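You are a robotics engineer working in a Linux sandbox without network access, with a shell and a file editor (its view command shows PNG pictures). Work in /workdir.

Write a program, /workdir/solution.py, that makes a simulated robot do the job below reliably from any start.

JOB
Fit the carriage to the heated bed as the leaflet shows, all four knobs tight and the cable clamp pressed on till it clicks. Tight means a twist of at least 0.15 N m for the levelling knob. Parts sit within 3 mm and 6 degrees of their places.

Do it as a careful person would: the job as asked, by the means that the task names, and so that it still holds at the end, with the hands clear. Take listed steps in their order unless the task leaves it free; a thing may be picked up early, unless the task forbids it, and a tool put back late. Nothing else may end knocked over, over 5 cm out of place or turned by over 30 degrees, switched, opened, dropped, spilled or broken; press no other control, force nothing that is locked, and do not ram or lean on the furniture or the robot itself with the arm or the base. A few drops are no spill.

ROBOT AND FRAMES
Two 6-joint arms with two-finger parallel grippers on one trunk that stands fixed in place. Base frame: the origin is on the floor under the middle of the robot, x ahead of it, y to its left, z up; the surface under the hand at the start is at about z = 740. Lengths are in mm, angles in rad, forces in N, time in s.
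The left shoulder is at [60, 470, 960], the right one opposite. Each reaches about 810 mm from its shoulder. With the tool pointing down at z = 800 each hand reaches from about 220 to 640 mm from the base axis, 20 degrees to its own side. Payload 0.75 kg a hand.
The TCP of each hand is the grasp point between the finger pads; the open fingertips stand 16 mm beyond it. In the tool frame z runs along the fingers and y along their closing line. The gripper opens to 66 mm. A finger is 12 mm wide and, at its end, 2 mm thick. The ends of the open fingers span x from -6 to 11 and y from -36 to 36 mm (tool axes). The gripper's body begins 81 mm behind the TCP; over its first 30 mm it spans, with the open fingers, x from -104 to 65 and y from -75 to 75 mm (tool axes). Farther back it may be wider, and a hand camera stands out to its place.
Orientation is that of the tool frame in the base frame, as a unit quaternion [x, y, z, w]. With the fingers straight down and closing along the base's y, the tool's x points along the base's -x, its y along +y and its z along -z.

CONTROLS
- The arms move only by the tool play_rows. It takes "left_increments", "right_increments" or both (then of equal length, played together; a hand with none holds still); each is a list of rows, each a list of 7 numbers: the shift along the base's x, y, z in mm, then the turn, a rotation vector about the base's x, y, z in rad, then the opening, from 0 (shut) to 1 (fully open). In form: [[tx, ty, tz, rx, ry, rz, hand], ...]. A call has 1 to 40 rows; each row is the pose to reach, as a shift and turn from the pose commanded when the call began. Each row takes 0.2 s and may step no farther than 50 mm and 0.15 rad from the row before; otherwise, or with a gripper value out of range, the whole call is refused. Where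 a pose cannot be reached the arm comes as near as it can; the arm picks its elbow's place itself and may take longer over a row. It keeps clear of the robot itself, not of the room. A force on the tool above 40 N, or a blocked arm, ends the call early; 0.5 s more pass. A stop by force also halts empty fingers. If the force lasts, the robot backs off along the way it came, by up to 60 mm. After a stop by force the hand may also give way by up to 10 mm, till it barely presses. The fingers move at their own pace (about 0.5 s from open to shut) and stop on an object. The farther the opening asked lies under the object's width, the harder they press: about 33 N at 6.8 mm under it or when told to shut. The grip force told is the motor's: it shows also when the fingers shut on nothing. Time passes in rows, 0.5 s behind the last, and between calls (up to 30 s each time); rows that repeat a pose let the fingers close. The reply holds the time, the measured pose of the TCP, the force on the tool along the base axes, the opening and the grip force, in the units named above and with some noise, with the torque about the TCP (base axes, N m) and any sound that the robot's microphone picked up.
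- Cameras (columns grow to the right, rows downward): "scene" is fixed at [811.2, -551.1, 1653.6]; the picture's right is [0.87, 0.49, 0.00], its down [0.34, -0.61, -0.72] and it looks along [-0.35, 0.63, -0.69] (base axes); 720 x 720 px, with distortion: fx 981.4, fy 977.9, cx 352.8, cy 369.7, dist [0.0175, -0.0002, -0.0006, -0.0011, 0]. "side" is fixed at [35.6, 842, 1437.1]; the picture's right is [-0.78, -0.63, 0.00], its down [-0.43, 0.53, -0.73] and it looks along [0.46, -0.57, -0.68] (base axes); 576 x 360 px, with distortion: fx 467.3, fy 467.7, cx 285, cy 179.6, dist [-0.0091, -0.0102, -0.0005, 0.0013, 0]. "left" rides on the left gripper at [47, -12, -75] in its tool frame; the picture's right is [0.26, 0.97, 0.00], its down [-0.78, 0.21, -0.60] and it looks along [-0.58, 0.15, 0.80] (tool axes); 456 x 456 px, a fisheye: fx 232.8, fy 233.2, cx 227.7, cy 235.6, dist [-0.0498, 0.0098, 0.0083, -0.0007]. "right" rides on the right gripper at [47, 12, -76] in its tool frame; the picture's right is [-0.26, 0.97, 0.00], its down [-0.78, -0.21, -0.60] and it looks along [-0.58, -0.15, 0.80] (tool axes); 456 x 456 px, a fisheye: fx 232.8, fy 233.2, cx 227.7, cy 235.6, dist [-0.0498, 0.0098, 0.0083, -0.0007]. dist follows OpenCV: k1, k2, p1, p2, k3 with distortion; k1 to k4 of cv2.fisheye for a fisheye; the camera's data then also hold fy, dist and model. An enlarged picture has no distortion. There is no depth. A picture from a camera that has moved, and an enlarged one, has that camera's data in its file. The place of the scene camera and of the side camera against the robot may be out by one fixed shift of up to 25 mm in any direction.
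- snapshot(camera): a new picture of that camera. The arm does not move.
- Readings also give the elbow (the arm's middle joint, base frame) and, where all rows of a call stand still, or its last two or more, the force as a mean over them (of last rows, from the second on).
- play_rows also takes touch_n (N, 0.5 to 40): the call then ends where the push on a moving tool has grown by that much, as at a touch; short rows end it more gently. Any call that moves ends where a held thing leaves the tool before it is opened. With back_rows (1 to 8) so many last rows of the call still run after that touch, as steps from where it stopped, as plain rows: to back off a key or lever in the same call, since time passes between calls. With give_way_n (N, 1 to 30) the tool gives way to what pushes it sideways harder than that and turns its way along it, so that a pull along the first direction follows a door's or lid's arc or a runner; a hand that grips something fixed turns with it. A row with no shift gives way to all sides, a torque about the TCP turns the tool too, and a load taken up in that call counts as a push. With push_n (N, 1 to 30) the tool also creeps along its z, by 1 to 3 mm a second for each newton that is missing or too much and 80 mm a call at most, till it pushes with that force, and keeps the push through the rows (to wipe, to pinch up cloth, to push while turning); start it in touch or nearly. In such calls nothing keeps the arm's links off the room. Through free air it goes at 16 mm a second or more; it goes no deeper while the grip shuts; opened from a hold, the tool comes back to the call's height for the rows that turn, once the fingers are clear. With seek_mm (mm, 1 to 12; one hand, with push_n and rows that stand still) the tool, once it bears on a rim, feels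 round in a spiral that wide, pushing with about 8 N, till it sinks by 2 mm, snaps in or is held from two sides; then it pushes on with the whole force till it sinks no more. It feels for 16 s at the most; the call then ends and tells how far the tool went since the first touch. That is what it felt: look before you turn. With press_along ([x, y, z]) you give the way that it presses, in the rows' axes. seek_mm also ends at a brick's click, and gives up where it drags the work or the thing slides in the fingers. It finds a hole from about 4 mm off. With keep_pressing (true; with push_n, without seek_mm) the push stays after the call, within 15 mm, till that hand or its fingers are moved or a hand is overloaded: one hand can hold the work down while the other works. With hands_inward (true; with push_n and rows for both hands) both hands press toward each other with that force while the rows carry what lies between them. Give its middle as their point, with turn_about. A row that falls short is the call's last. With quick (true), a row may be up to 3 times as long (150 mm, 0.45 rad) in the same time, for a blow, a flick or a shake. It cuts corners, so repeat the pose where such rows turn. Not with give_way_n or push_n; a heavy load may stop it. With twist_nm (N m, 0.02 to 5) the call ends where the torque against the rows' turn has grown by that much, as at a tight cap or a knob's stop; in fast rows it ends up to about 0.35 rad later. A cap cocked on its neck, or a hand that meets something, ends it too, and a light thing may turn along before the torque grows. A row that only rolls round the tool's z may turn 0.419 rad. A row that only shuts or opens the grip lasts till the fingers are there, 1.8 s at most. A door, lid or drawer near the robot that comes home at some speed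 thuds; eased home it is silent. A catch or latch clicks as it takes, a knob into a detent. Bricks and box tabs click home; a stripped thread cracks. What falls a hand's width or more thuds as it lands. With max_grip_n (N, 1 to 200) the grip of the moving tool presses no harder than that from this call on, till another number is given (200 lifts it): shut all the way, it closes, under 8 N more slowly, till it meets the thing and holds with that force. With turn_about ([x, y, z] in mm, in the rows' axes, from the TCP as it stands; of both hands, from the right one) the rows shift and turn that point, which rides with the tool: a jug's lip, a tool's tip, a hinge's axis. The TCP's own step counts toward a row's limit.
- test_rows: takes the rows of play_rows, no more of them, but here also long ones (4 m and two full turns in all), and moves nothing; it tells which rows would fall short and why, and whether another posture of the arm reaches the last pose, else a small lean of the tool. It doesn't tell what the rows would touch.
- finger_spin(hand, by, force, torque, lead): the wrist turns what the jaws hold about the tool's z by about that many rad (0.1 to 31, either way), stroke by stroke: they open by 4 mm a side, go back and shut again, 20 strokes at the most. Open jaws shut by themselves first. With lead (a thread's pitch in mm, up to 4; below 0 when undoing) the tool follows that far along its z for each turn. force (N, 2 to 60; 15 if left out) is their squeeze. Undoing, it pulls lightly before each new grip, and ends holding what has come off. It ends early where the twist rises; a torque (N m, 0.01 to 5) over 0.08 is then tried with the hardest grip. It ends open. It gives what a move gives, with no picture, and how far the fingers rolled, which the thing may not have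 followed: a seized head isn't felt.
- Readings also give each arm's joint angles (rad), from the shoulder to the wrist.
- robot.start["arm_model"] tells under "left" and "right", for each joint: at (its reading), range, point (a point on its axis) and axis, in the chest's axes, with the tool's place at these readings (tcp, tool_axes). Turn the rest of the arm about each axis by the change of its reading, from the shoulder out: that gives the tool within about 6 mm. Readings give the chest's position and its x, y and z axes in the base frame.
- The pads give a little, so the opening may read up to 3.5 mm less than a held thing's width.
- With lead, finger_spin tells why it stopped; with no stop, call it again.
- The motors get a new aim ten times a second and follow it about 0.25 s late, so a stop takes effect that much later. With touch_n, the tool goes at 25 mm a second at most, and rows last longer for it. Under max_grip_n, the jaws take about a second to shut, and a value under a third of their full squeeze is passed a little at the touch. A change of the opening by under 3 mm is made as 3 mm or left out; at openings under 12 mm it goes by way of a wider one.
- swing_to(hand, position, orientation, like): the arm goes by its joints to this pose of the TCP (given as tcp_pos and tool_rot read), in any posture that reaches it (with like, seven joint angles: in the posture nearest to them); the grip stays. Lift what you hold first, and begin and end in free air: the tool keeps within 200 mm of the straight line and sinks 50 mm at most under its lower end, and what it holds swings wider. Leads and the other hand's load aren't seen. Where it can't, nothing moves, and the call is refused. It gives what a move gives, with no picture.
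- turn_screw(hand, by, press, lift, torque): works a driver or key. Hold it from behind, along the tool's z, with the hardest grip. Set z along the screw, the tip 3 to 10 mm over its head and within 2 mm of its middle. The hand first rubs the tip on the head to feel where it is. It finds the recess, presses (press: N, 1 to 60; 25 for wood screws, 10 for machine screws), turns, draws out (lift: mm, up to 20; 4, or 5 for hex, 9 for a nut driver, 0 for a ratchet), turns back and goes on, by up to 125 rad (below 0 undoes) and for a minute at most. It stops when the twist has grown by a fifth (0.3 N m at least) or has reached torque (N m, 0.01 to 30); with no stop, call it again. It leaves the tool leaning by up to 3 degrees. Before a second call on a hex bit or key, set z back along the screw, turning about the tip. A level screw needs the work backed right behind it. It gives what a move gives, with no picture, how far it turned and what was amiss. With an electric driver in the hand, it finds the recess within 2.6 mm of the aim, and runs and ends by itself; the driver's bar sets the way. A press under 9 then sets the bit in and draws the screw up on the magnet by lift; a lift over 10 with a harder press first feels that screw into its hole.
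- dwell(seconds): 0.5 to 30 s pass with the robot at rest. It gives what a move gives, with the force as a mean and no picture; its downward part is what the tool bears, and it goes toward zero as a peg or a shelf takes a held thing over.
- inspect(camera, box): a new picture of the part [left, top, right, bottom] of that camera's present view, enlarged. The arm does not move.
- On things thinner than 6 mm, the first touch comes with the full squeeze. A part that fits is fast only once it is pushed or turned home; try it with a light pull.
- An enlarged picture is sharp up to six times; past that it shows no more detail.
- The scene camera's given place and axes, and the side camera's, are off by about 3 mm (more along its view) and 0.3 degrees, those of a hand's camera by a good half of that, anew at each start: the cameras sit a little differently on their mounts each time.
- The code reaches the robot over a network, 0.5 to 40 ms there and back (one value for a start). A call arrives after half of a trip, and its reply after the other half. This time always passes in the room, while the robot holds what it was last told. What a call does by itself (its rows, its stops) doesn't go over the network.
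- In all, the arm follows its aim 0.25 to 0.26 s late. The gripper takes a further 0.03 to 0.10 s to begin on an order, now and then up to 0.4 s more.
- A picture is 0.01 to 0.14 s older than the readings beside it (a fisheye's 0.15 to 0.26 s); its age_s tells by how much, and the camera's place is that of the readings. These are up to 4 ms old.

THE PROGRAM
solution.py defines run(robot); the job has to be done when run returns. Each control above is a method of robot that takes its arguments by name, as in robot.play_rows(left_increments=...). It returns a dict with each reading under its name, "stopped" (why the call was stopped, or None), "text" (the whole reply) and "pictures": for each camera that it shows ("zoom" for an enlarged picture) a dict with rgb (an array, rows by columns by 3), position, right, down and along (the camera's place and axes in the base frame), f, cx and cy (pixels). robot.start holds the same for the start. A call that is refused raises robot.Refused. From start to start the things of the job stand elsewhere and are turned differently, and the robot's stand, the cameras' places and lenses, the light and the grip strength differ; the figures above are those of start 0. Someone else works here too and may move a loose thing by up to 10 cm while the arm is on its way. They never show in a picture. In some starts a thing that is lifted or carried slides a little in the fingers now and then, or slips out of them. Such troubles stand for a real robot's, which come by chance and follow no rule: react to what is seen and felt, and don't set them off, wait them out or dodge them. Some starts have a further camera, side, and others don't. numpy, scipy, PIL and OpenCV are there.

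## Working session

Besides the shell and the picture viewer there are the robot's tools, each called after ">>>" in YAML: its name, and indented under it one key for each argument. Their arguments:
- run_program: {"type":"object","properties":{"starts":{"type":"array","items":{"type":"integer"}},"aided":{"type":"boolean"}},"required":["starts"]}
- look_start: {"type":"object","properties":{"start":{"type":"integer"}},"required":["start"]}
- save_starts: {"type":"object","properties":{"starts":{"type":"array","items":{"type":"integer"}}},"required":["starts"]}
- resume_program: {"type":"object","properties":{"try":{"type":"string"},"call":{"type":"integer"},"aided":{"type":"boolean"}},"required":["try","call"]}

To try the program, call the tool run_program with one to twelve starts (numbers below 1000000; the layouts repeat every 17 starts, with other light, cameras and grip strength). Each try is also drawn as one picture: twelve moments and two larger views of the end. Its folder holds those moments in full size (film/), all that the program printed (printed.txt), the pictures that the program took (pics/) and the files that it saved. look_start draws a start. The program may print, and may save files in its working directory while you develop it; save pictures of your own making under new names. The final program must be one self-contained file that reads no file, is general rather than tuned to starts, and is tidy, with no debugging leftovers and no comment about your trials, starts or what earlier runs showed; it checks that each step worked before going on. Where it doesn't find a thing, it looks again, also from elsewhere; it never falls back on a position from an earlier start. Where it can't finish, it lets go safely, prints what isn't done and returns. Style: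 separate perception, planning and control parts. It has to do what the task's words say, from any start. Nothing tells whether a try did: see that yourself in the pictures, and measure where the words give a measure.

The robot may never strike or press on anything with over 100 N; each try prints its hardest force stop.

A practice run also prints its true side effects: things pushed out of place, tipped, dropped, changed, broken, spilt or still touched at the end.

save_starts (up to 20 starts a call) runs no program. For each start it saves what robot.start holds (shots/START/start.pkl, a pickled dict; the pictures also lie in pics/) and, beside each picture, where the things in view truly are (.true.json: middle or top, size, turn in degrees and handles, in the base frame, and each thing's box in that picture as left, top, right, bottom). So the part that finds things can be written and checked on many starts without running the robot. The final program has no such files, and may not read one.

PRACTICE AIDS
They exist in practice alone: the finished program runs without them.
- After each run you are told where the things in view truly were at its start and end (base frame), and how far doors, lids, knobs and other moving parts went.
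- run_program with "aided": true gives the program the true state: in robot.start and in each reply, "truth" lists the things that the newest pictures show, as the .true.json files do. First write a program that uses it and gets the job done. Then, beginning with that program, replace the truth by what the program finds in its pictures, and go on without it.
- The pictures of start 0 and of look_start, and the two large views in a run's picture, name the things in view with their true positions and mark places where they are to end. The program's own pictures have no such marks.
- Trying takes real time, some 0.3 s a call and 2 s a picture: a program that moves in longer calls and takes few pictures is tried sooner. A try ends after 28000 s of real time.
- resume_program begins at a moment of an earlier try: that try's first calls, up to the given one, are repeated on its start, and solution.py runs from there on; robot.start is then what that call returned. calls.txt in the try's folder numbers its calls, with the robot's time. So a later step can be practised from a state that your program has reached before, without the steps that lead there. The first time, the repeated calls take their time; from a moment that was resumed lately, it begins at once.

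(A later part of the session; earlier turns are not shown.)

```bash
cd /workdir && for d in runs/022*; do echo $d; cut -c1-230 $d/trace.txt | head -90; done
```

```text
runs/022_start18
[5 12]calibrate left
[9 25] sight 0.87/726 dist 203
[13 33] sight 0.99/726 dist 189
[15 40] sight 0.89/793 dist 205
[17 46] sight 0.92/379 dist 246
[19 52] sight 0.93/636 dist 203
[21 58] sight 0.86/538 dist 222
[23 65] sight 0.92/1006 dist 195
[25 69] sight 0.97/833 dist 208 misfit [1.98 2.63 0.61 2.03 2. 1.99 1.82 3.36] err [ -0.07 -5.09 0.38 -52.53 -11.35 12.98 0.11 1.33 1.55 1.43 -0.27 -0.31]
[27 74] sight 0.97/709 dist 233 misfit [1.84 2.69 0.67 2.15 2.01 2.02 1.67 3.45 1.02] err [ 0.09 -5.52 0.65 -52.51 -11.1 13.89 0.17 1.38 1.58 1.21 -0.35 -0.32]
[27 74] sight 0.97/709 dist 233 misfit [1.84 2.69 0.67 2.15 2.01 2.02 1.67 3.45 1.02] err [ 0.03 -5.52 0.65 -52.51 -11.1 13.89 0.17 1.38 1.58 1.21 -0.35 -0.32]
[27 74]survey
[33 94]  standing spacer 0.00/0 [355.11 176.43 740. ] [0. 0. 0.] T(317,120,749 y-86 t0)
[34 94]  standing spacer 1.00/81 [362.87 -47.15 741.34] [0.06 1.13 1.34] T(351,-54,749 y-126 t0)
[35 94]  standing spacer 1.00/104 [438.37 -16.57 742.76] [-1.11 2.3 2.76] T(427,-25,749 y-109 t0)
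[36 94]  standing knob 1.00/167 [355.21 176.24 741.85] [-6.28 0.44 1.85] T(347,168,747 y-75 t0)
[37 94]  standing knob 0.93/197 [417.83 125.44 742.29] [-1.86 0.89 2.29] T(409,117,747 y-73 t0)
[38 94]  standing knob 0.22/24 [354.94 -46.94 737.25] [-8.15 1.79 -2.75] T(409,117,747 y-73 t0)
[39 94]  standing knob 0.07/14 [440.13 -12.05 738.65] [ 1.42 5.7 -1.35] T(409,117,747 y-73 t0)
[40 94]  standing knob 0.97/205 [498.42 133.57 743.28] [-3.17 0.75 3.28] T(489,123,747 y-99 t0)
[41 94]  standing knob 1.00/211 [598.42 153.32 743.48] [-5.12 0.41 3.48] T(589,141,747 y-68 t0)
[44 99]  standing cable clamp 0.95/94 [560.39 -31.15 743. ] [-1.97 0.51 3. ] T(546,-42,747 y-104 t0)
[45 99]  standing spacer 0.99/103 [314.47 89.8 742.53] [-1.19 -0.51 2.53] T(304,82,749 y-76 t0)
[46 99]  standing spacer 0.98/102 [326.75 127.96 742.58] [-1.03 -0.98 2.58] T(317,120,749 y-86 t0)
[47 99]  standing spacer 0.14/15 [506.92 137.54 742.02] [2.18 1.98 2.02] T(427,-25,749 y-109 t0)
[47 99]known riage(385,518) pacer(362,-47) pacer(438,-16) knob(355,176) knob(417,125) knob(498,133) knob(598,153) clamp(560,-31) pacer(314,89) pacer(326,127) leaflet 753
[47 99]===== fit 0 cable clamp T(516,291,758 y-94 t0)
[47 99] bring_near [560.39 -31.15 743. ]
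[48 108]  calibrate right
[53 120]   sight 0.87/842 dist 412
[56 123]   sight 0.63/908 dist 365
[59 126]   sight 0.90/711 dist 385
[64 134]   sight 0.86/716 dist 357
[67 136]   sight 0.95/787 dist 406
[70 139]   sight 0.78/1006 dist 387
[73 143]   sight 0.75/927 dist 420
[76 145]   sight 0.67/592 dist 373 misfit [4.1 5.42 2.33 6.2 3.15 3.08 5.91 4.36] err [-31.06 8.92 -21.14 68.14 30.26 -47.7 -0.55 -0.88 4.79 1.08 2.96 -0.1 ]
[79 149]   sight 0.79/549 dist 411 misfit [3.79 5.73 2.08 7.5 4.34 1.56 7.6 2.81 5.34] err [-31.76 11.38 -22.4 67.37 32.01 -48.26 -0.13 0.03 3.49 2.06 0.54 -0.25]
[79 149]   sight 0.79/549 dist 411
[79 149]  pick right [560.39 -31.15 743. ]
[83 159]    standing cable clamp 1.00/102 [544.76 -41.67 738.59] [-0.18 0.59 -1.41] T(546,-42,747 y-104 t0)
[84 159]    standing knob 0.90/134 [586.16 140.58 739.65] [-1.55 -2.3 -0.35] T(589,141,747 y-68 t0)
[85 159]   standing cable clamp 1.00/102 [544.73 -41.69 738.55] [-0.03 -0.02 -0.04] T(546,-42,747 y-104 t0)
[89 164]    standing spacer 1.00/104 [425.3 -25.96 738.73] [-0.42 1.7 -1.27] T(427,-25,749 y-109 t0)
[90 164]    standing knob 0.18/31 [417.78 -19.13 727.97] [ -9.43 9.27 -12.03] T(409,117,747 y-73 t0)
[91 164]    standing knob 0.25/32 [326.07 106.23 743.95] [ 12.93 -14.28 3.95] T(347,168,747 y-75 t0)
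[92 164]   standing cable clamp 0.91/107 [545.05 -42.14 738.64] [ 0.32 -0.45 0.09] T(546,-42,747 y-104 t0)
[99 173]    settle 4 [-0.3 0.68 -1.48]
[100 174]   gripped right 15.4 tilt 0.45 open 31 yaw 1.33
[103 176]   held 0.59/70 w 15.4 [ 0.91 0.43 -0.25 0.33 0.33 0.25]
[103 176]  put_down right
[109 185]   lower True 3 end [ 2.26 2.13 0.54 0.8 -0.56 0.01 -8.06] at entry [ 3. 2.93 0.01 -8.27]
[109 185]   release right
[114 199] pick left [437.74 37.87 740. ]
[117 207]   standing cable clamp 1.00/108 [448.88 45.59 742.44] [-1.15 -0.69 2.44] T(438,36,747 y-104 t0)
[118 207]  standing cable clamp 1.00/99 [448.99 45.66 742.28] [ 0.11 0.07 -0.16] T(438,36,747 y-104 t0)
[122 210]   standing spacer 1.00/64 [438.14 -16.99 742.45] [-1.62 1.2 2.45] T(427,-25,749 y-109 t0)
[123 210]   standing knob 0.14/11 [359.86 -51.64 745.56] [-0.99 -2.34 5.56] T(409,117,747 y-73 t0)
[124 210]  standing cable clamp 1.00/108 [448.81 45.21 743.19] [-0.18 -0.45 0.91] T(438,36,747 y-104 t0)
[131 219]   settle 6 [0.22 0.17 0.97]
[132 220]  gripped left 35.2 tilt 0.00 open 51 yaw -0.23
[135 222]  held 0.90/97 w 35.2 [ 0.76 1. -1. -0.19 0.53 0.09]
[135 222] land
[142 233]  settle 4 [ 0.2 1.05 -0.57]
[144 233]  held 0.98/106 w 35.2 [-0.23 -0.26 0.66 -1.18 -0.94 -0.41]
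[144 233]  bed True 1.00/526 [-0.78 -0.65 0.12 0.1 -0.4 0.06]
[158 246]  lower False 14 end [-1.45 0.45 -0.55 0.09 0.35 0.11 -5.06] at entry [-1.45 0.45 0.11 -5.06]
[168 259]  settle 8 [ 0.87 -0.75 1.55]
[170 259]  held 0.97/105 w 35.2 [-0.03 -0.01 0.05 0.29 -0.03 0.11]
[170 259]  bed True 1.00/536 [-0.09 0.09 -0.34 0.06 0.02 -0.03]
[179 267]  lower False 9 end [ 1.09 -0.81 -2.26 -0.13 -0.45 -0.12 -7.48] at entry [ 1.09 -0.81 -0.12 -7.48]
[187 276]  settle 6 [-0.79 0.03 1.78]
[189 276]  held 0.99/107 w 35.2 [-0. -0.04 -0.08 -0.86 0.23 -0.34]
[189 276]  bed True 1.00/549 [ 0.03 0.04 0.55 -0.06 -0.06 0.02]
[203 289]  lower False 14 end [ 1.32 0.32 -0.22 0.14 0.04 0.13 -5.47] at entry [ 1.32 0.32 0.13 -5.47]
[209 297]  settle 4 [-0.3 -0.59 -0.18]
[211 297]  held 0.97/105 w 35.2 [ 0.01 -0.06 0.05 -0.22 -0.15 -0.07]
[211 297]  bed True 1.00/539 [-0.29 0.11 -0.61 0. 0.07 -0.01]
[226 311]  lower True 15 end [-0.92 0.37 5.33 0.05 0.21 0.15 -7.63] at entry [ 0.24 -0.41 0.19 -6.3 ]
[228 311]  held 0.99/107 w 35.2 [-0.07 0.11 0.09 1.36 0.08 0.58]
[228 311]  bed True 1.00/464 [ 1.23 -0.21 0.5 -0.07 -0.05 -0.04]
[233 315]  lower True 5 end [ 0. -0.19 6.5 -1.35 0.15 0.2 -2.32] at entry [ 0.44 -0.2 -0.46 -6.6 ]
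[233 315] release left
[236 319] see_seated
[237 319]  bed True 1.00/631 [ 0.18 -0.17 -0.27 0.08 -0.05 -0. ]
[238 319]  standing cable clamp 1.00/108 [587.8 296.96 747.48] [-0.53 -0.16 2.32] T(582,286,751 y-94 t0)
[238 319]===== click 0 cable clamp T(517,291,758 y-94 t0)
[238 319] see_seated
[239 319]  bed True 1.00/630 [-0.02 0.04 0.03 -0.03 0.02 -0. ]
[240 319]  standing cable clamp 1.00/108 [587.78 296.97 747.49] [-0.54 -0.2 2.32] T(582,286,751 y-94 t0)
runs/022_start29
[5 11]calibrate left
[10 26] sight 0.95/813 dist 364
[12 30] sight 0.79/629 dist 203
[17 41] sight 0.79/963 dist 338
[20 50] sight 0.82/905 dist 203
[22 54] sight 0.96/674 dist 205
[24 62] sight 0.96/871 dist 188
[28 74] sight 0.84/847 dist 194
[30 78] sight 1.00/621 dist 223 misfit [4.83 2.26 2.31 1.3 1.53 1.07 1.1 2.34] err [ -0.13 -4.23 -0.55 35.3 2.27 -37.45 -0.6 0.1 -0.55 0.65 -3.84 0.2 ]
[30 78] sight 1.00/621 dist 223 misfit [4.83 2.26 2.31 1.3 1.53 1.07 1.1 2.34] err [ -0.03 -4.23 -0.55 35.3 2.27 -37.45 -0.6 0.1 -0.55 0.65 -3.84 0.2 ]
[30 78]survey
[36 95]  standing cable clamp 0.89/83 [403.69 -26.23 743. ] [-1.84 2.1 3. ] T(409,-21,747 y-83 t0)
[37 95]  standing spacer 1.00/104 [365. 94.91 741.14] [-0.02 0.29 1.14] T(369,101,749 y-67 t0)
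[38 95]  standing spacer 1.00/104 [359.57 33.66 740.67] [-0.71 0.47 0.67] T(364,40,749 y-88 t0)
[39 95]  standing spacer 1.00/84 [369.4 -81.63 741.06] [-0.01 -0.08 1.06] T(374,-74,749 y-73 t0)
[40 95]  standing spacer 0.15/16 [532.33 130.95 738.46] [ 7.21 0.59 -1.54] T(369,101,749 y-67 t0)
[41 95]  standing knob 0.95/201 [411.72 97.86 741. ] [-0.93 0.89 1. ] T(415,105,747 y-91 t0)
[42 95]  standing knob 0.98/208 [472.89 59.24 741.52] [-2. 1.46 1.52] T(477,67,747 y-84 t0)
[43 95]  standing knob 1.00/211 [521.93 131.1 741.73] [-2.09 -0.04 1.73] T(525,139,747 y-60 t0)
[46 100]  standing spacer 1.00/104 [296.2 -22.1 741.73] [-0.12 1.18 1.73] T(301,-17,749 y-66 t0)
[47 100]  standing knob 0.99/209 [310.16 150.38 740.39] [-0.48 -1.03 0.39] T(314,156,747 y-103 t0)
[47 100]known riage(436,533) clamp(403,-26) pacer(364,94) pacer(359,33) pacer(369,-81) knob(411,97) knob(472,59) knob(521,131) pacer(296,-22) knob(310,150) leaflet 619
[47 100]===== fit 0 cable clamp T(426,304,758 y-87 t0)
[47 100] pick left [403.69 -26.23 743. ]
[50 105]   standing knob 0.27/16 [483.49 65.48 733.49] [ 0.58 14.25 -6.51] T(477,67,747 y-84 t0)
[51 105]  standing cable clamp 1.00/108 [403.24 -27.69 741.04] [-0.45 -1.46 -1.96] T(409,-21,747 y-83 t0)
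[58 113]   settle 5 [ 0.1 -0.17 0.87]
[59 114]  gripped left 35.4 tilt 0.25 open 51 yaw 0.11
[62 116]  held 1.00/108 w 35.4 [ 0.29 -0.77 -1.72 -0.04 1.39 0.47]
[62 116] land
[68 129]  settle 3 [1.04 0.7 1.11]
[70 129]  held 1.00/108 w 35.4 [ 0.1 -0. -0.13 0.05 -0.03 0.1 ]
[70 129]  bed True 1.00/447 [-0.88 -0.61 0.73 0.08 0.14 0.04]
[80 138]  lower False 10 end [ 2.18 -0.64 -1.7 -0.16 -0.54 0.15 -3.58] at entry [ 2.18 -0.64 0.15 -3.58]
[85 145]  settle 3 [-1.07 0.43 0.01]
[87 145]  held 1.00/108 w 35.4 [-0.02 0.04 0.06 0.04 -0.12 0.04]
[87 145]  bed True 1.00/448 [ 0.25 0.02 -0.09 0.11 -0.29 -0.01]
[99 156]  lower False 12 end [-1.65 0.07 -1.92 0.14 0.37 -0.12 -1.61] at entry [-1.65 0.07 -0.12 -1.61]
[103 161]  settle 2 [-0.53 0.2 1.39]
[105 161]  held 1.00/108 w 35.4 [ 0.02 -0.04 -0.05 -0.07 0.05 -0.05]
[105 161]  bed True 1.00/457 [-0.14 -0.2 -0.34 -0.04 0.09 0.02]
[115 170]  lower False 10 end [ 1.49 -0.51 -2.37 0.04 -0.29 0.02 -3.05] at entry [ 1.49 -0.51 0.02 -3.05]
[120 176]  settle 3 [ 0.23 0.62 -0.39]
[122 176]  held 1.00/108 w 35.4 [-0.05 0.03 0.08 0.05 -0.02 0.04]
[122 176]  bed True 1.00/445 [-0.03 0.1 0.11 0.05 0.01 0. ]
[138 191]  lower True 16 end [ 0.35 -0.54 5.03 -0.21 0.06 -0.14 -2.3 ] at entry [ 0.6 -0.19 0.34 -2.12]
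[140 191]  held 0.99/107 w 35.4 [-0.01 -0.07 0.01 -0.2 0.02 -0.14]
[140 191]  bed True 1.00/403 [-0.14 0.38 0.15 -0.09 -0.14 0.01]
[141 192]  lower True 1 end [ 0.04 0.09 6.65 -0.05 -0.1 -0.16 -2.4 ] at entry [ 0.04 0.09 -0.16 -2.4 ]
[141 192] release left
[144 197] see_seated
[145 197]  bed True 1.00/524 [ 0.33 -0.31 0.25 -0.04 0.38 0.01]
[146 197]  standing cable clamp 1.00/108 [489.12 300.44 746.21] [-0.24 0.2 2.01] T(491,308,751 y-87 t0)
[146 197]===== click 0 cable clamp T(426,305,758 y-87 t0)
[146 197] see_seated
[147 197]  bed True 1.00/524 [-0.04 0.03 -0.05 -0.01 0.01 0. ]
[148 197]  standing cable clamp 1.00/108 [489.17 300.37 746.23] [-0.15 0.09 2.08] T(491,308,751 y-87 t0)
[157 209]  settle 6 [ 0.73 -0.18 0.82]
[158 211] gripped left 35.4 tilt 0.00 open 51 yaw 0.04
[160 214] press 16 [ 1.38 -0.36 0.11 0.13 -0.3 -0.09]
[161 216]  ! play_rows {'push_n': 23, 'press_along': [0, 0, -1]} None snap
[162 217] press 23 [ 1.92 -0.63 -1.43 0.15 -0.25 -0.09]
[162 217] release left
[165 221]===== fit 1 spacer T(427,304,758 y-88 t0)
```

```bash
cd /workdir && ls && wc -l src/*.py dev/hooks.py dev/opt.py && cat build.sh && cat src/10_geometry.py src/20_vision.py
```

```text
build.sh
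dev
m.py
pics
runs
shots
solution.py
src
start0
v
  171 src/10_geometry.py
  321 src/20_vision.py
   84 src/25_parts.py
  170 src/30_finding.py
  122 src/40_kinematics.py
  148 src/50_planning.py
  194 src/60_arm.py
  385 src/70_job.py
  104 dev/hooks.py
    1 dev/opt.py
 1700 total
#!/bin/sh
# build.sh            -> final solution;  build.sh a.py b.py -> with dev files appended
cd /workdir && cat src/*.py "$@" > solution.py && python3 -m py_compile solution.py && rm -rf __pycache__ && wc -l solution.py
"""Fit the carriage to the heated bed, in the leaflet's order.

The left hand builds: cable clamp, four spacers, carriage, four knobs. What it
cannot take from straight above is first brought nearer, by either hand. Every
part is set down by sight: the hand's camera measures the bed and the held part
in the same picture. Lengths are in mm, angles in rad, poses are 4 x 4 matrices.
"""
import copy
from collections import namedtuple

import cv2
import numpy as np
from scipy.optimize import least_squares
from scipy.spatial import ConvexHull
from scipy.spatial.transform import Rotation

# =============================================================================
# Geometry
# =============================================================================

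TABLE = 740.0
UP = np.array([0.0, 0.0, 1.0])
TOOL_DOWN = np.diag([-1.0, 1.0, -1.0])
FINGERTIP = 16.0
FULL_OPENING = 66.0

# The parts' own frames have their origin in the middle of the underside. On the
# bed, y points at the cable; the carriage goes on with its axes along the bed's.
BED_HALF, BED_TOP = 90.0, 3.0
STUD_TIP, STUD_RADIUS = 36.0, 2.5
STUDS = [np.array([72.0 * x, 72.0 * y, 0.0]) for x, y in ((1, 1), (-1, -1), (-1, 1), (1, -1))]
PIN_TIP = 11.0
CLAMP_SITE = np.array([0.0, 78.0, BED_TOP])
CLAMP_SIZE = np.array([36.0, 16.0, 14.0])
SPACER_RADIUS, SPACER_HEIGHT = 8.0, 18.0
KNOB_RADIUS, KNOB_HUB, KNOB_HEIGHT = 18.5, 5.0, 14.0
PLATE = 4.0
HANDLE_SIZE = np.array([10.0, 26.0, 24.0])
BEARINGS = [(-31.0, 22.0), (-31.0, -22.0), (31.0, 0.0)]
BEARING_SIZE = np.array([20.0, 32.0, 25.0])
CARRIAGE_SEAT = BED_TOP + SPACER_HEIGHT
KNOB_SEAT = CARRIAGE_SEAT + PLATE


def rotation(vector):
    return cv2.Rodrigues(np.asarray(vector, float))[0]


def rotation_vector(matrix):
    return Rotation.from_matrix(matrix).as_rotvec()


def about_z(angle):
    return rotation(angle * UP)


def pose(position=(0, 0, 0), axes=np.eye(3)):
    result = np.eye(4)
    result[:3, :3], result[:3, 3] = axes, position
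    return result


def inverse(frame):
    return pose(-frame[:3, :3].T @ frame[:3, 3], frame[:3, :3].T)


def apply(frame, points):
    return np.asarray(points, float) @ frame[:3, :3].T + frame[:3, 3]


def shifted(frame, shift):
    return pose(frame[:3, 3] + shift, frame[:3, :3])


def difference(to, start):
    """Shift and rotation vector, in the parent's axes, from one pose to another."""
    return np.r_[to[:3, 3] - start[:3, 3], rotation_vector(to[:3, :3] @ start[:3, :3].T)]


def moved(frame, step):
    return pose(frame[:3, 3] + step[:3], rotation(step[3:]) @ frame[:3, :3])


def yaw_of(frame):
    return np.arctan2(frame[1, 0], frame[0, 0])


def lean_of(frame):
    return np.arccos(np.clip(frame[2, 2], -1, 1))


def standing(xy, yaw=0.0):
    return pose([xy[0], xy[1], TABLE], about_z(yaw))


def hand(position, yaw=0.0, tilt=0.0):
    """A tool pose. At yaw 0 the camera is on the robot's side, and tilt swings the fingers away from it."""
    return pose(position, about_z(yaw) @ rotation([0, -tilt, 0]) @ TOOL_DOWN)


def wrapped(angle, period=2 * np.pi):
    return (angle + period / 2) % period - period / 2


def length(vector):
    return np.linalg.norm(vector, axis=-1)


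def box(low, high):
    return np.array([[x, y, z] for x in (low[0], high[0]) for y in (low[1], high[1]) for z in (low[2], high[2])], float)


def block(size, low=0.0, xy=(0, 0)):
    return box([*(xy - size[:2] / 2), low], [*(xy + size[:2] / 2), size[2]])


def drum(radius, low, high):
    angles = np.arange(12) * np.pi / 6
    return np.array([[radius * np.cos(angle), radius * np.sin(angle), z] for angle in angles for z in (low, high)])


def hull(points):
    """A convex body, as the planes (unit normal, offset) that bound it."""
    return np.unique(ConvexHull(points).equations.round(5), axis=0)


def carried(frame, bodies):
    back = inverse(frame)
    return [body @ back for body in bodies]


def gap(points, bodies):
    """How far, at least, all points stay from all bodies."""
    return min(((points @ body[:, :3].T + body[:, 3]).max(1).min() for body in bodies), default=np.inf)


def unhidden(points, eye, bodies, margin=1.0):
    """Which points are seen from `eye` past the bodies, grown by `margin`."""
    free = np.ones(len(points), bool)
    for body in bodies:
        here = body[:, :3] @ eye + body[:, 3] - margin
        rise = (points - eye) @ body[:, :3].T + 1e-9
        crossing = -here / rise
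        free &= np.where(rise < 0, crossing, 0).max(1) >= np.where(rise > 0, np.minimum(crossing, 1), 1).min(1)
    return free


def finger_outlines(opening, levels):
    """Each finger's cross-sections at these levels of the tool frame, with a small margin."""
    def size(tip, middle, root):
        return np.interp(levels, [-70, -30, FINGERTIP], [root, middle, tip])

    fronts, backs, insides, outsides = size(-7, -8, -10), size(12, 25, 26), size(0, 0, 0), size(4, 29, 36)
    return [np.vstack([np.c_[x, side * (opening / 2 + y), levels]
                       for x in (fronts, (fronts + backs) / 2, backs) for y in (insides, outsides)])
            for side in (1, -1)]


def finger_bodies(opening):
    return [hull(outline) for outline in finger_outlines(opening, np.array([FINGERTIP, -30, -70]))]


# The underside of the gripper's body and the corners of its camera, in the tool frame.
PALM = np.array([[x, y, -81] for x in np.linspace(-104, 65, 12) for y in np.linspace(-75, 75, 11)]
                + [[x, y, z] for x, z in ((66, -60), (78, -80)) for y in np.linspace(-40, 40, 9)], float)


def hand_points(opening):
    return np.vstack(finger_outlines(opening, np.arange(FINGERTIP, -70, -3.0)) + [PALM])


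# =============================================================================
# Perception: pictures
# =============================================================================

def camera_pose(picture):
    axes = np.array([picture["right"], picture["down"], picture["along"]], float).T
    return pose(picture["position"], Rotation.from_matrix(axes).as_matrix())


class View:
    """A picture, its lens, the camera's pose, and the bodies (camera frame) that block its sight."""

    def __init__(self, picture, where, blockers=()):
        self.pose = where
        self.rgb = cv2.GaussianBlur(np.asarray(picture["rgb"], np.float32), (0, 0), 0.6)
        self.size = np.array(self.rgb.shape[1::-1])
        self.focal = np.array([picture["f"], picture.get("fy", picture["f"])], float)
        self.centre = np.array([picture["cx"], picture["cy"]], float) - 0.5
        self.fisheye = picture.get("model") == "fisheye"
        self.dist = np.array(picture.get("dist", np.zeros(5)), float)
        self.blockers = list(blockers)

    def past(self, bodies):
        """The same view, knowing that these bodies block it too."""
        view = copy.copy(self)
        view.blockers = self.blockers + carried(inverse(self.pose), bodies)
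        return view

    def _fisheye_gain(self, angle):
        return np.polyval(np.r_[self.dist[3::-1], 1.0], angle ** 2)

    def pixels(self, points):
        """Pixels of points given in the camera frame."""
        across, depth = points[..., :2], points[..., 2:]
        if self.fisheye:
            radius = length(across)[..., None] + 1e-9
            angle = np.arctan2(radius, depth)
            flat = across / radius * angle * self._fisheye_gain(angle)
        else:
            flat = across / np.maximum(depth, 1e-3)
            square = (flat ** 2).sum(-1, keepdims=True)
            skew = self.dist[3:1:-1]
            flat = flat * (1 + square * (self.dist[0] + square * self.dist[1])
                           + 2 * (flat @ skew)[..., None]) + square * skew
        return flat * self.focal + self.centre

    def project(self, points):
        return self.pixels(apply(inverse(self.pose), points))

    def rays(self, pixels):
        """Unit directions of pixels, in the camera frame."""
        flat = (np.asarray(pixels, float) - self.centre) / self.focal
        if self.fisheye:
            angle = radius = length(flat)[..., None] + 1e-9
            for _ in range(6):
                angle = radius / self._fisheye_gain(angle)
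            return np.concatenate([flat / radius * np.sin(angle), np.cos(angle)], -1)
        rays = np.concatenate([flat, np.ones_like(flat[..., :1])], -1)
        for _ in range(3):
            rays[..., :2] -= (self.pixels(rays) - pixels) / self.focal
        return rays / length(rays)[..., None]

    def on_level(self, pixels, z):
        rays = self.rays(pixels) @ self.pose[:3, :3].T
        return self.pose[:3, 3] + rays * (z - self.pose[2, 3]) / np.minimum(rays[..., 2:], -1e-3)

    def shows(self, points):
        """Which points of the camera frame lie in the picture and are not blocked."""
        pixels = self.pixels(points)
        inside = (points[:, 2] > 5) & (pixels > 3).all(1) & (pixels < self.size - 4).all(1)
        inside &= points[:, 2] > 0.5 * length(points)
        return inside & unhidden(points, np.zeros(3), self.blockers)

    def sees(self, points):
        return self.shows(apply(inverse(self.pose), np.atleast_2d(points)))

    def colours(self, pixels):
        pixels = np.asarray(pixels, np.float32)
        return cv2.remap(self.rgb, pixels[..., 0], pixels[..., 1], cv2.INTER_LINEAR, borderMode=cv2.BORDER_REPLICATE)

    def from_above(self, middle, half, cell):
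        """The level through `middle` as a map (columns along x, rows along y), and what of it is in sight."""
        axis = np.arange(-half, half + cell / 2, cell)
        x, y = np.meshgrid(axis, axis)
        points = np.dstack([x, y, np.zeros_like(x)]) + middle
        return self.colours(self.project(points)), self.sees(points.reshape(-1, 3)).reshape(x.shape)


# =============================================================================
# Perception: the parts' edges, and poses fitted to them
# =============================================================================

# An edge's look: the mix of red, green and blue that rises across it, by how
# much at least, how sharply it is placed (mm), and how far (mm) it can be
# sought before the next one like it would be met.
Look = namedtuple("Look", "red green blue contrast blur reach", defaults=(99.0,))
BED_RIM = Look(-0.7, 0, 1, 10, 0.12)
BED_FOOT = BED_RIM._replace(blur=0.6)
LABEL = Look(0.5, 0.5, 0, 25, 0.08)
TRACE = Look(0.33, 0.33, 0.33, 2.5, 0.1, 2.0)
WARM = Look(0.7, 0, -0.7, 14, 0.08)
LIT_TOP = Look(0.5, 0.5, 0, 6, 0.1)
BORE = Look(0.5, 0.5, 0, 10, 0.1, 2.5)
BLUE = Look(-0.5, -0.5, 1, 7, 0.15)
BLUE_TOP = Look(0, 0.5, 0.5, 6, 0.3)
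METAL = Look(1, 0, -0.2, 12, 0.1)

POINT, TANGENT, SIDE, MIX = slice(0, 3), slice(3, 6), slice(6, 9), slice(9, 12)
CONTRAST, BLUR, REACH = 12, 13, 14


def line(start, end, side, look, step=2.0):
    """Samples of a straight edge; the look's mix is higher towards `side`."""
    start, end = np.array(start, float), np.array(end, float)
    span = length(end - start)
    count = max(1, int(span / step))
    points = start + (end - start) * (np.arange(count)[:, None] + 0.5) / count
    return np.hstack([points, np.tile(np.r_[(end - start) / span, side, look], (count, 1))])


def arc(middle, radius, outward, look, count, towards=0.0, half=np.pi):
    """Samples of a level arc; `radius` may be a function of the angle."""
    def at(angles):
        size = radius(angles) if callable(radius) else np.full(len(angles), radius)
        return np.c_[size * np.cos(angles), size * np.sin(angles), 0 * angles] + middle

    angles = towards + half * ((np.arange(count) + 0.5) * 2 / count - 1)
    tangents = at(angles + 1e-3) - at(angles - 1e-3)
    tangents /= length(tangents)[:, None]
    return np.hstack([at(angles), tangents, outward * np.cross(tangents, UP), np.tile(look, (count, 1))])


def drum_edges(eye, radius, low, high, count):
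    """A warm-coloured upright drum, as seen from `eye`."""
    bearing = np.arctan2(eye[1], eye[0])
    size = radius(np.linspace(0, 1, 30)).max() if callable(radius) else radius
    front = np.arccos(min(1.0, size / max(length(eye[:2]), 1e-6)))
    edges = [arc(high * UP, radius, -1, WARM, count, bearing + np.pi, np.pi - front)]
    if front > 0.3:
        edges.append(arc(high * UP, radius, -1, LIT_TOP, count // 2, bearing, front))
        edges.append(arc(low * UP, radius, -1, WARM, count // 2, bearing, front))
        for angle in () if callable(radius) else (bearing - front, bearing + front):
            out = about_z(angle)[:, 0]
            edges.append(line(size * out + low * UP, size * out + high * UP, -out, WARM, 1.5))
    return edges


def spacer_edges(eye):
    bore = arc(SPACER_HEIGHT * UP, 2.8, 1, BORE, 16)
    return np.vstack(drum_edges(eye, SPACER_RADIUS, 0, SPACER_HEIGHT, 32) + [bore])


def squeezed(model, ratio):
    """The same model, narrowed along its y."""
    scale = np.array([1, ratio, 1])
    return lambda eye: model(eye / scale) * np.r_[np.tile(scale, 3), np.ones(len(Look._fields))]


def knob_rim(angles):
    return KNOB_RADIUS + 0.6 * np.cos(12 * angles)


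def knob_edges(eye):
    bore = arc(KNOB_HEIGHT * UP, 2.8, 1, BORE, 20)
    return np.vstack(drum_edges(eye, knob_rim, KNOB_HUB, KNOB_HEIGHT, 96) + [bore])


def block_edges(eye, size, low, outline, top_look, inset):
    """An upright block whose upper edges are rounded so that they seem `inset` further in."""
    edges = []
    for axis in (0, 1):
        for sign in (1, -1):
            out, along = sign * np.eye(3)[axis], np.eye(3)[1 - axis]
            face, half = out * size[axis] / 2, along * (size[1 - axis] / 2 - 1.5)
            shown = eye @ out > size[axis] / 2
            top = face + size[2] * UP - inset * (out + UP)
            edges.append(line(top - half, top + half, -out, top_look if shown else outline, 1.2))
            if not shown:
                continue
            if low is not None:
                edges.append(line(face - half + low * UP, face + half + low * UP, UP, outline, 1.2))
            for end in (along, -along):
                if eye @ end < size[1 - axis] / 2:
                    corner = face + end * size[1 - axis] / 2
                    edges.append(line(corner + (size[2] - 13) * UP, corner + (size[2] - 2) * UP, -end, outline, 1.2))
    return np.vstack(edges)


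def clamp_edges(eye):
    edges = block_edges(eye, CLAMP_SIZE, 0.0, BLUE, BLUE_TOP, 0.18)
    tunnel = (np.abs(edges[:, 0]) < 7) & (edges[:, 2] < 0.5)
    return edges[~tunnel]


CARRIAGE_BLOCKS = [block(HANDLE_SIZE, PLATE)] + [block(BEARING_SIZE, PLATE, xy) for xy in BEARINGS]
CARRIAGE_TOWERS = [hull(points) for points in CARRIAGE_BLOCKS]


def carriage_edges(eye):
    edges = []
    for quarter in range(4):
        turn = about_z(quarter * np.pi / 2)
        along, across = turn @ [0.7071, 0.7071, 0], turn @ [-0.7071, 0.7071, 0]
        hole = turn @ STUDS[0] + PLATE * UP
        edges.append(line(turn @ [44, -27, PLATE], turn @ [44, 27, PLATE], -turn[:, 0], METAL))
        edges += [line(hole + 11 * side - 48 * along, hole + 11 * side, -side, METAL) for side in (across, -across)]
        edges.append(arc(hole, 11.0, -1, METAL, 16, (quarter + 0.5) * np.pi / 2, np.pi / 2))
        edges.append(arc(hole, 3.0, 1, METAL._replace(reach=3.0), 12))
    edges = np.vstack(edges)
    return edges[unhidden(edges[:, POINT], eye, CARRIAGE_TOWERS)]


def printed_edges():
    """The label and the heater track on the bed."""
    edges = []
    for sign in (1, -1):
        x, y = 36.2 * sign, 9.1 * sign - 72.7
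        edges.append(line([x, -80, BED_TOP], [x, -65.4, BED_TOP], [-sign, 0, 0], LABEL, 1.5))
        edges.append(line([-34, y, BED_TOP], [34, y, BED_TOP], [0, -sign, 0], LABEL))
    for row in range(22):
        bend = (-1) ** row
        y = 57.39 - 5.513 * row - 0.08 * bend
        edges += [line([-72, y + 1.41 * sign, BED_TOP], [72, y + 1.41 * sign, BED_TOP], [0, -sign, 0], TRACE, 9)
                  for sign in (1, -1)]
        if row < 21:
            edges.append(line([79.1 * bend, y, BED_TOP], [79.1 * bend, y - 5.5, BED_TOP], [-bend, 0, 0], TRACE, 2.5))
            edges.append(line([76.3 * bend, y - 1.5, BED_TOP], [76.3 * bend, y - 4, BED_TOP], [bend, 0, 0], TRACE))
    return np.vstack(edges)


PRINTED_EDGES = printed_edges()


def bed_edges(eye):
    edges = [PRINTED_EDGES]
    for quarter in range(4):
        turn = about_z(quarter * np.pi / 2)
        z, look = (0.0, BED_FOOT) if eye @ turn[:, 0] > BED_HALF else (BED_TOP, BED_RIM)
        edges.append(line(turn @ [BED_HALF, -87, z], turn @ [BED_HALF, 87, z], turn[:, 0], look, 2.5))
    return np.vstack(edges)


Match = namedtuple("Match", "view points pixels normals sigmas scales found firm")
Fit = namedtuple("Fit", "pose share count spread")


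def match_edges(view, edges, placed, reach):
    """Seek each edge sample across its own direction, up to `reach` mm from where `placed` puts it."""
    edges = edges[view.shows(apply(placed, edges[:, POINT])) & (edges[:, REACH] >= reach)]
    if not len(edges):
        return None
    points = apply(placed, edges[:, POINT])
    pixels = view.pixels(points)
    tangents = view.pixels(points + 0.1 * edges[:, TANGENT] @ placed[:3, :3].T) - pixels
    tangents /= length(tangents)[:, None] + 1e-12
    normals = tangents[:, ::-1] * [-1, 1]
    scales = 10 * ((view.pixels(points + 0.1 * edges[:, SIDE] @ placed[:3, :3].T) - pixels) * normals).sum(1)
    normals, scales = normals * np.sign(scales)[:, None], np.abs(scales)

    limits = np.clip(reach * scales, 1.5, 60)[:, None]
    steps = int(np.ceil(2 * limits.max())) + 4
    offsets = 0.5 * np.arange(-steps, steps + 1)
    scan = pixels[:, None] + offsets[:, None] * normals[:, None]
    colours = sum(view.colours(scan + aside * tangents[:, None]) for aside in (-1.2, 0, 1.2)) / 3
    profile = (colours * edges[:, None, MIX]).sum(-1)
    rise = profile[:, 4:] - profile[:, :-4]
    before, here, after, offsets = rise[:, :-2], rise[:, 1:-1], rise[:, 2:], offsets[3:-3]
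    peaks = (here > before) & (here >= after) & (np.abs(offsets) <= limits) & (here > edges[:, CONTRAST, None])
    best = np.where(peaks, here * (1 - 0.5 * np.abs(offsets) / limits), 0).argmax(1)
    pick = np.arange(len(best)), best
    fine = 0.25 * (before[pick] - after[pick]) / np.minimum(before[pick] - 2 * here[pick] + after[pick], -1e-6)
    pixels = pixels + (offsets[best] + np.clip(fine, -0.5, 0.5))[:, None] * normals
    keep = scales * np.minimum(edges[:, REACH], 10) > 1.8
    sigmas = np.hypot(0.15, edges[:, BLUR] * scales)
    return Match(view, edges[keep, POINT], pixels[keep], normals[keep], sigmas[keep], scales[keep],
                 peaks[pick][keep], edges[keep, REACH] > TRACE.reach)


def edge_errors(match, placed):
    """Errors of matched edges, and their slopes by shift and turn of the part, in units of their sigma."""
    arms = match.points @ placed[:3, :3].T
    points = arms + placed[:3, 3]
    pixels = match.view.pixels(points)
    slopes = np.stack([((match.view.pixels(points + 0.01 * axis) - pixels) * match.normals).sum(1) * 100
                       for axis in np.eye(3)], 1)
    errors = ((match.pixels - pixels) * match.normals).sum(1)
    return errors / match.sigmas, np.c_[slopes, np.cross(arms, slopes)] / match.sigmas[:, None]


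def fit_pose(views, model, guess, reaches, shift=5.0, lean=0.01, spin=0.1, start=None):
    """Fit an edge model to views from one camera pose.

    `shift`, `lean` and `spin` say how far the part may be from `guess`. The fit
    tells the share of the unmistakable edges that agree, the number of all that
    agree, and the covariance of the pose (camera axes).
    """
    camera = views[0].pose
    expected = inverse(camera) @ guess
    placed = expected if start is None else inverse(camera) @ start
    prior = np.zeros((6, 6))
    prior[:3, :3] = np.eye(3) / shift ** 2
    prior[3:, 3:] = expected[:3, :3] @ np.diag(np.array([lean, lean, spin]) ** -2.0) @ expected[:3, :3].T
    for reach in reaches:
        edges = model(inverse(placed)[:3, 3])
        matches = [m for m in (match_edges(view, edges, placed, reach) for view in views) if m is not None]
        if sum(m.found.sum() for m in matches) < 8:
            return Fit(guess, 0.0, 0.0, np.linalg.inv(prior))
        found = np.concatenate([m.found for m in matches])
        widths = reach * np.concatenate([m.scales / m.sigmas for m in matches])
        for step in range(1, 6):
            errors, slopes = map(np.concatenate, zip(*(edge_errors(m, placed) for m in matches)))
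            weights = found / (1 + (errors / np.maximum(2.5, widths * 0.6 ** step)) ** 2) ** 2
            # Neighbouring samples err alike, so each counts for a quarter.
            information = slopes.T @ (slopes * weights[:, None]) / 4 + prior
            pull = slopes.T @ (weights * errors) / 4 + prior @ difference(expected, placed)
            placed = moved(placed, np.linalg.solve(information, pull))
    firm = np.concatenate([m.firm for m in matches])
    agree = found & (np.abs(errors) < 3.5)
    return Fit(camera @ placed, (agree & firm).sum() / max(firm.sum(), 12), agree.sum(), np.linalg.inv(information))
```

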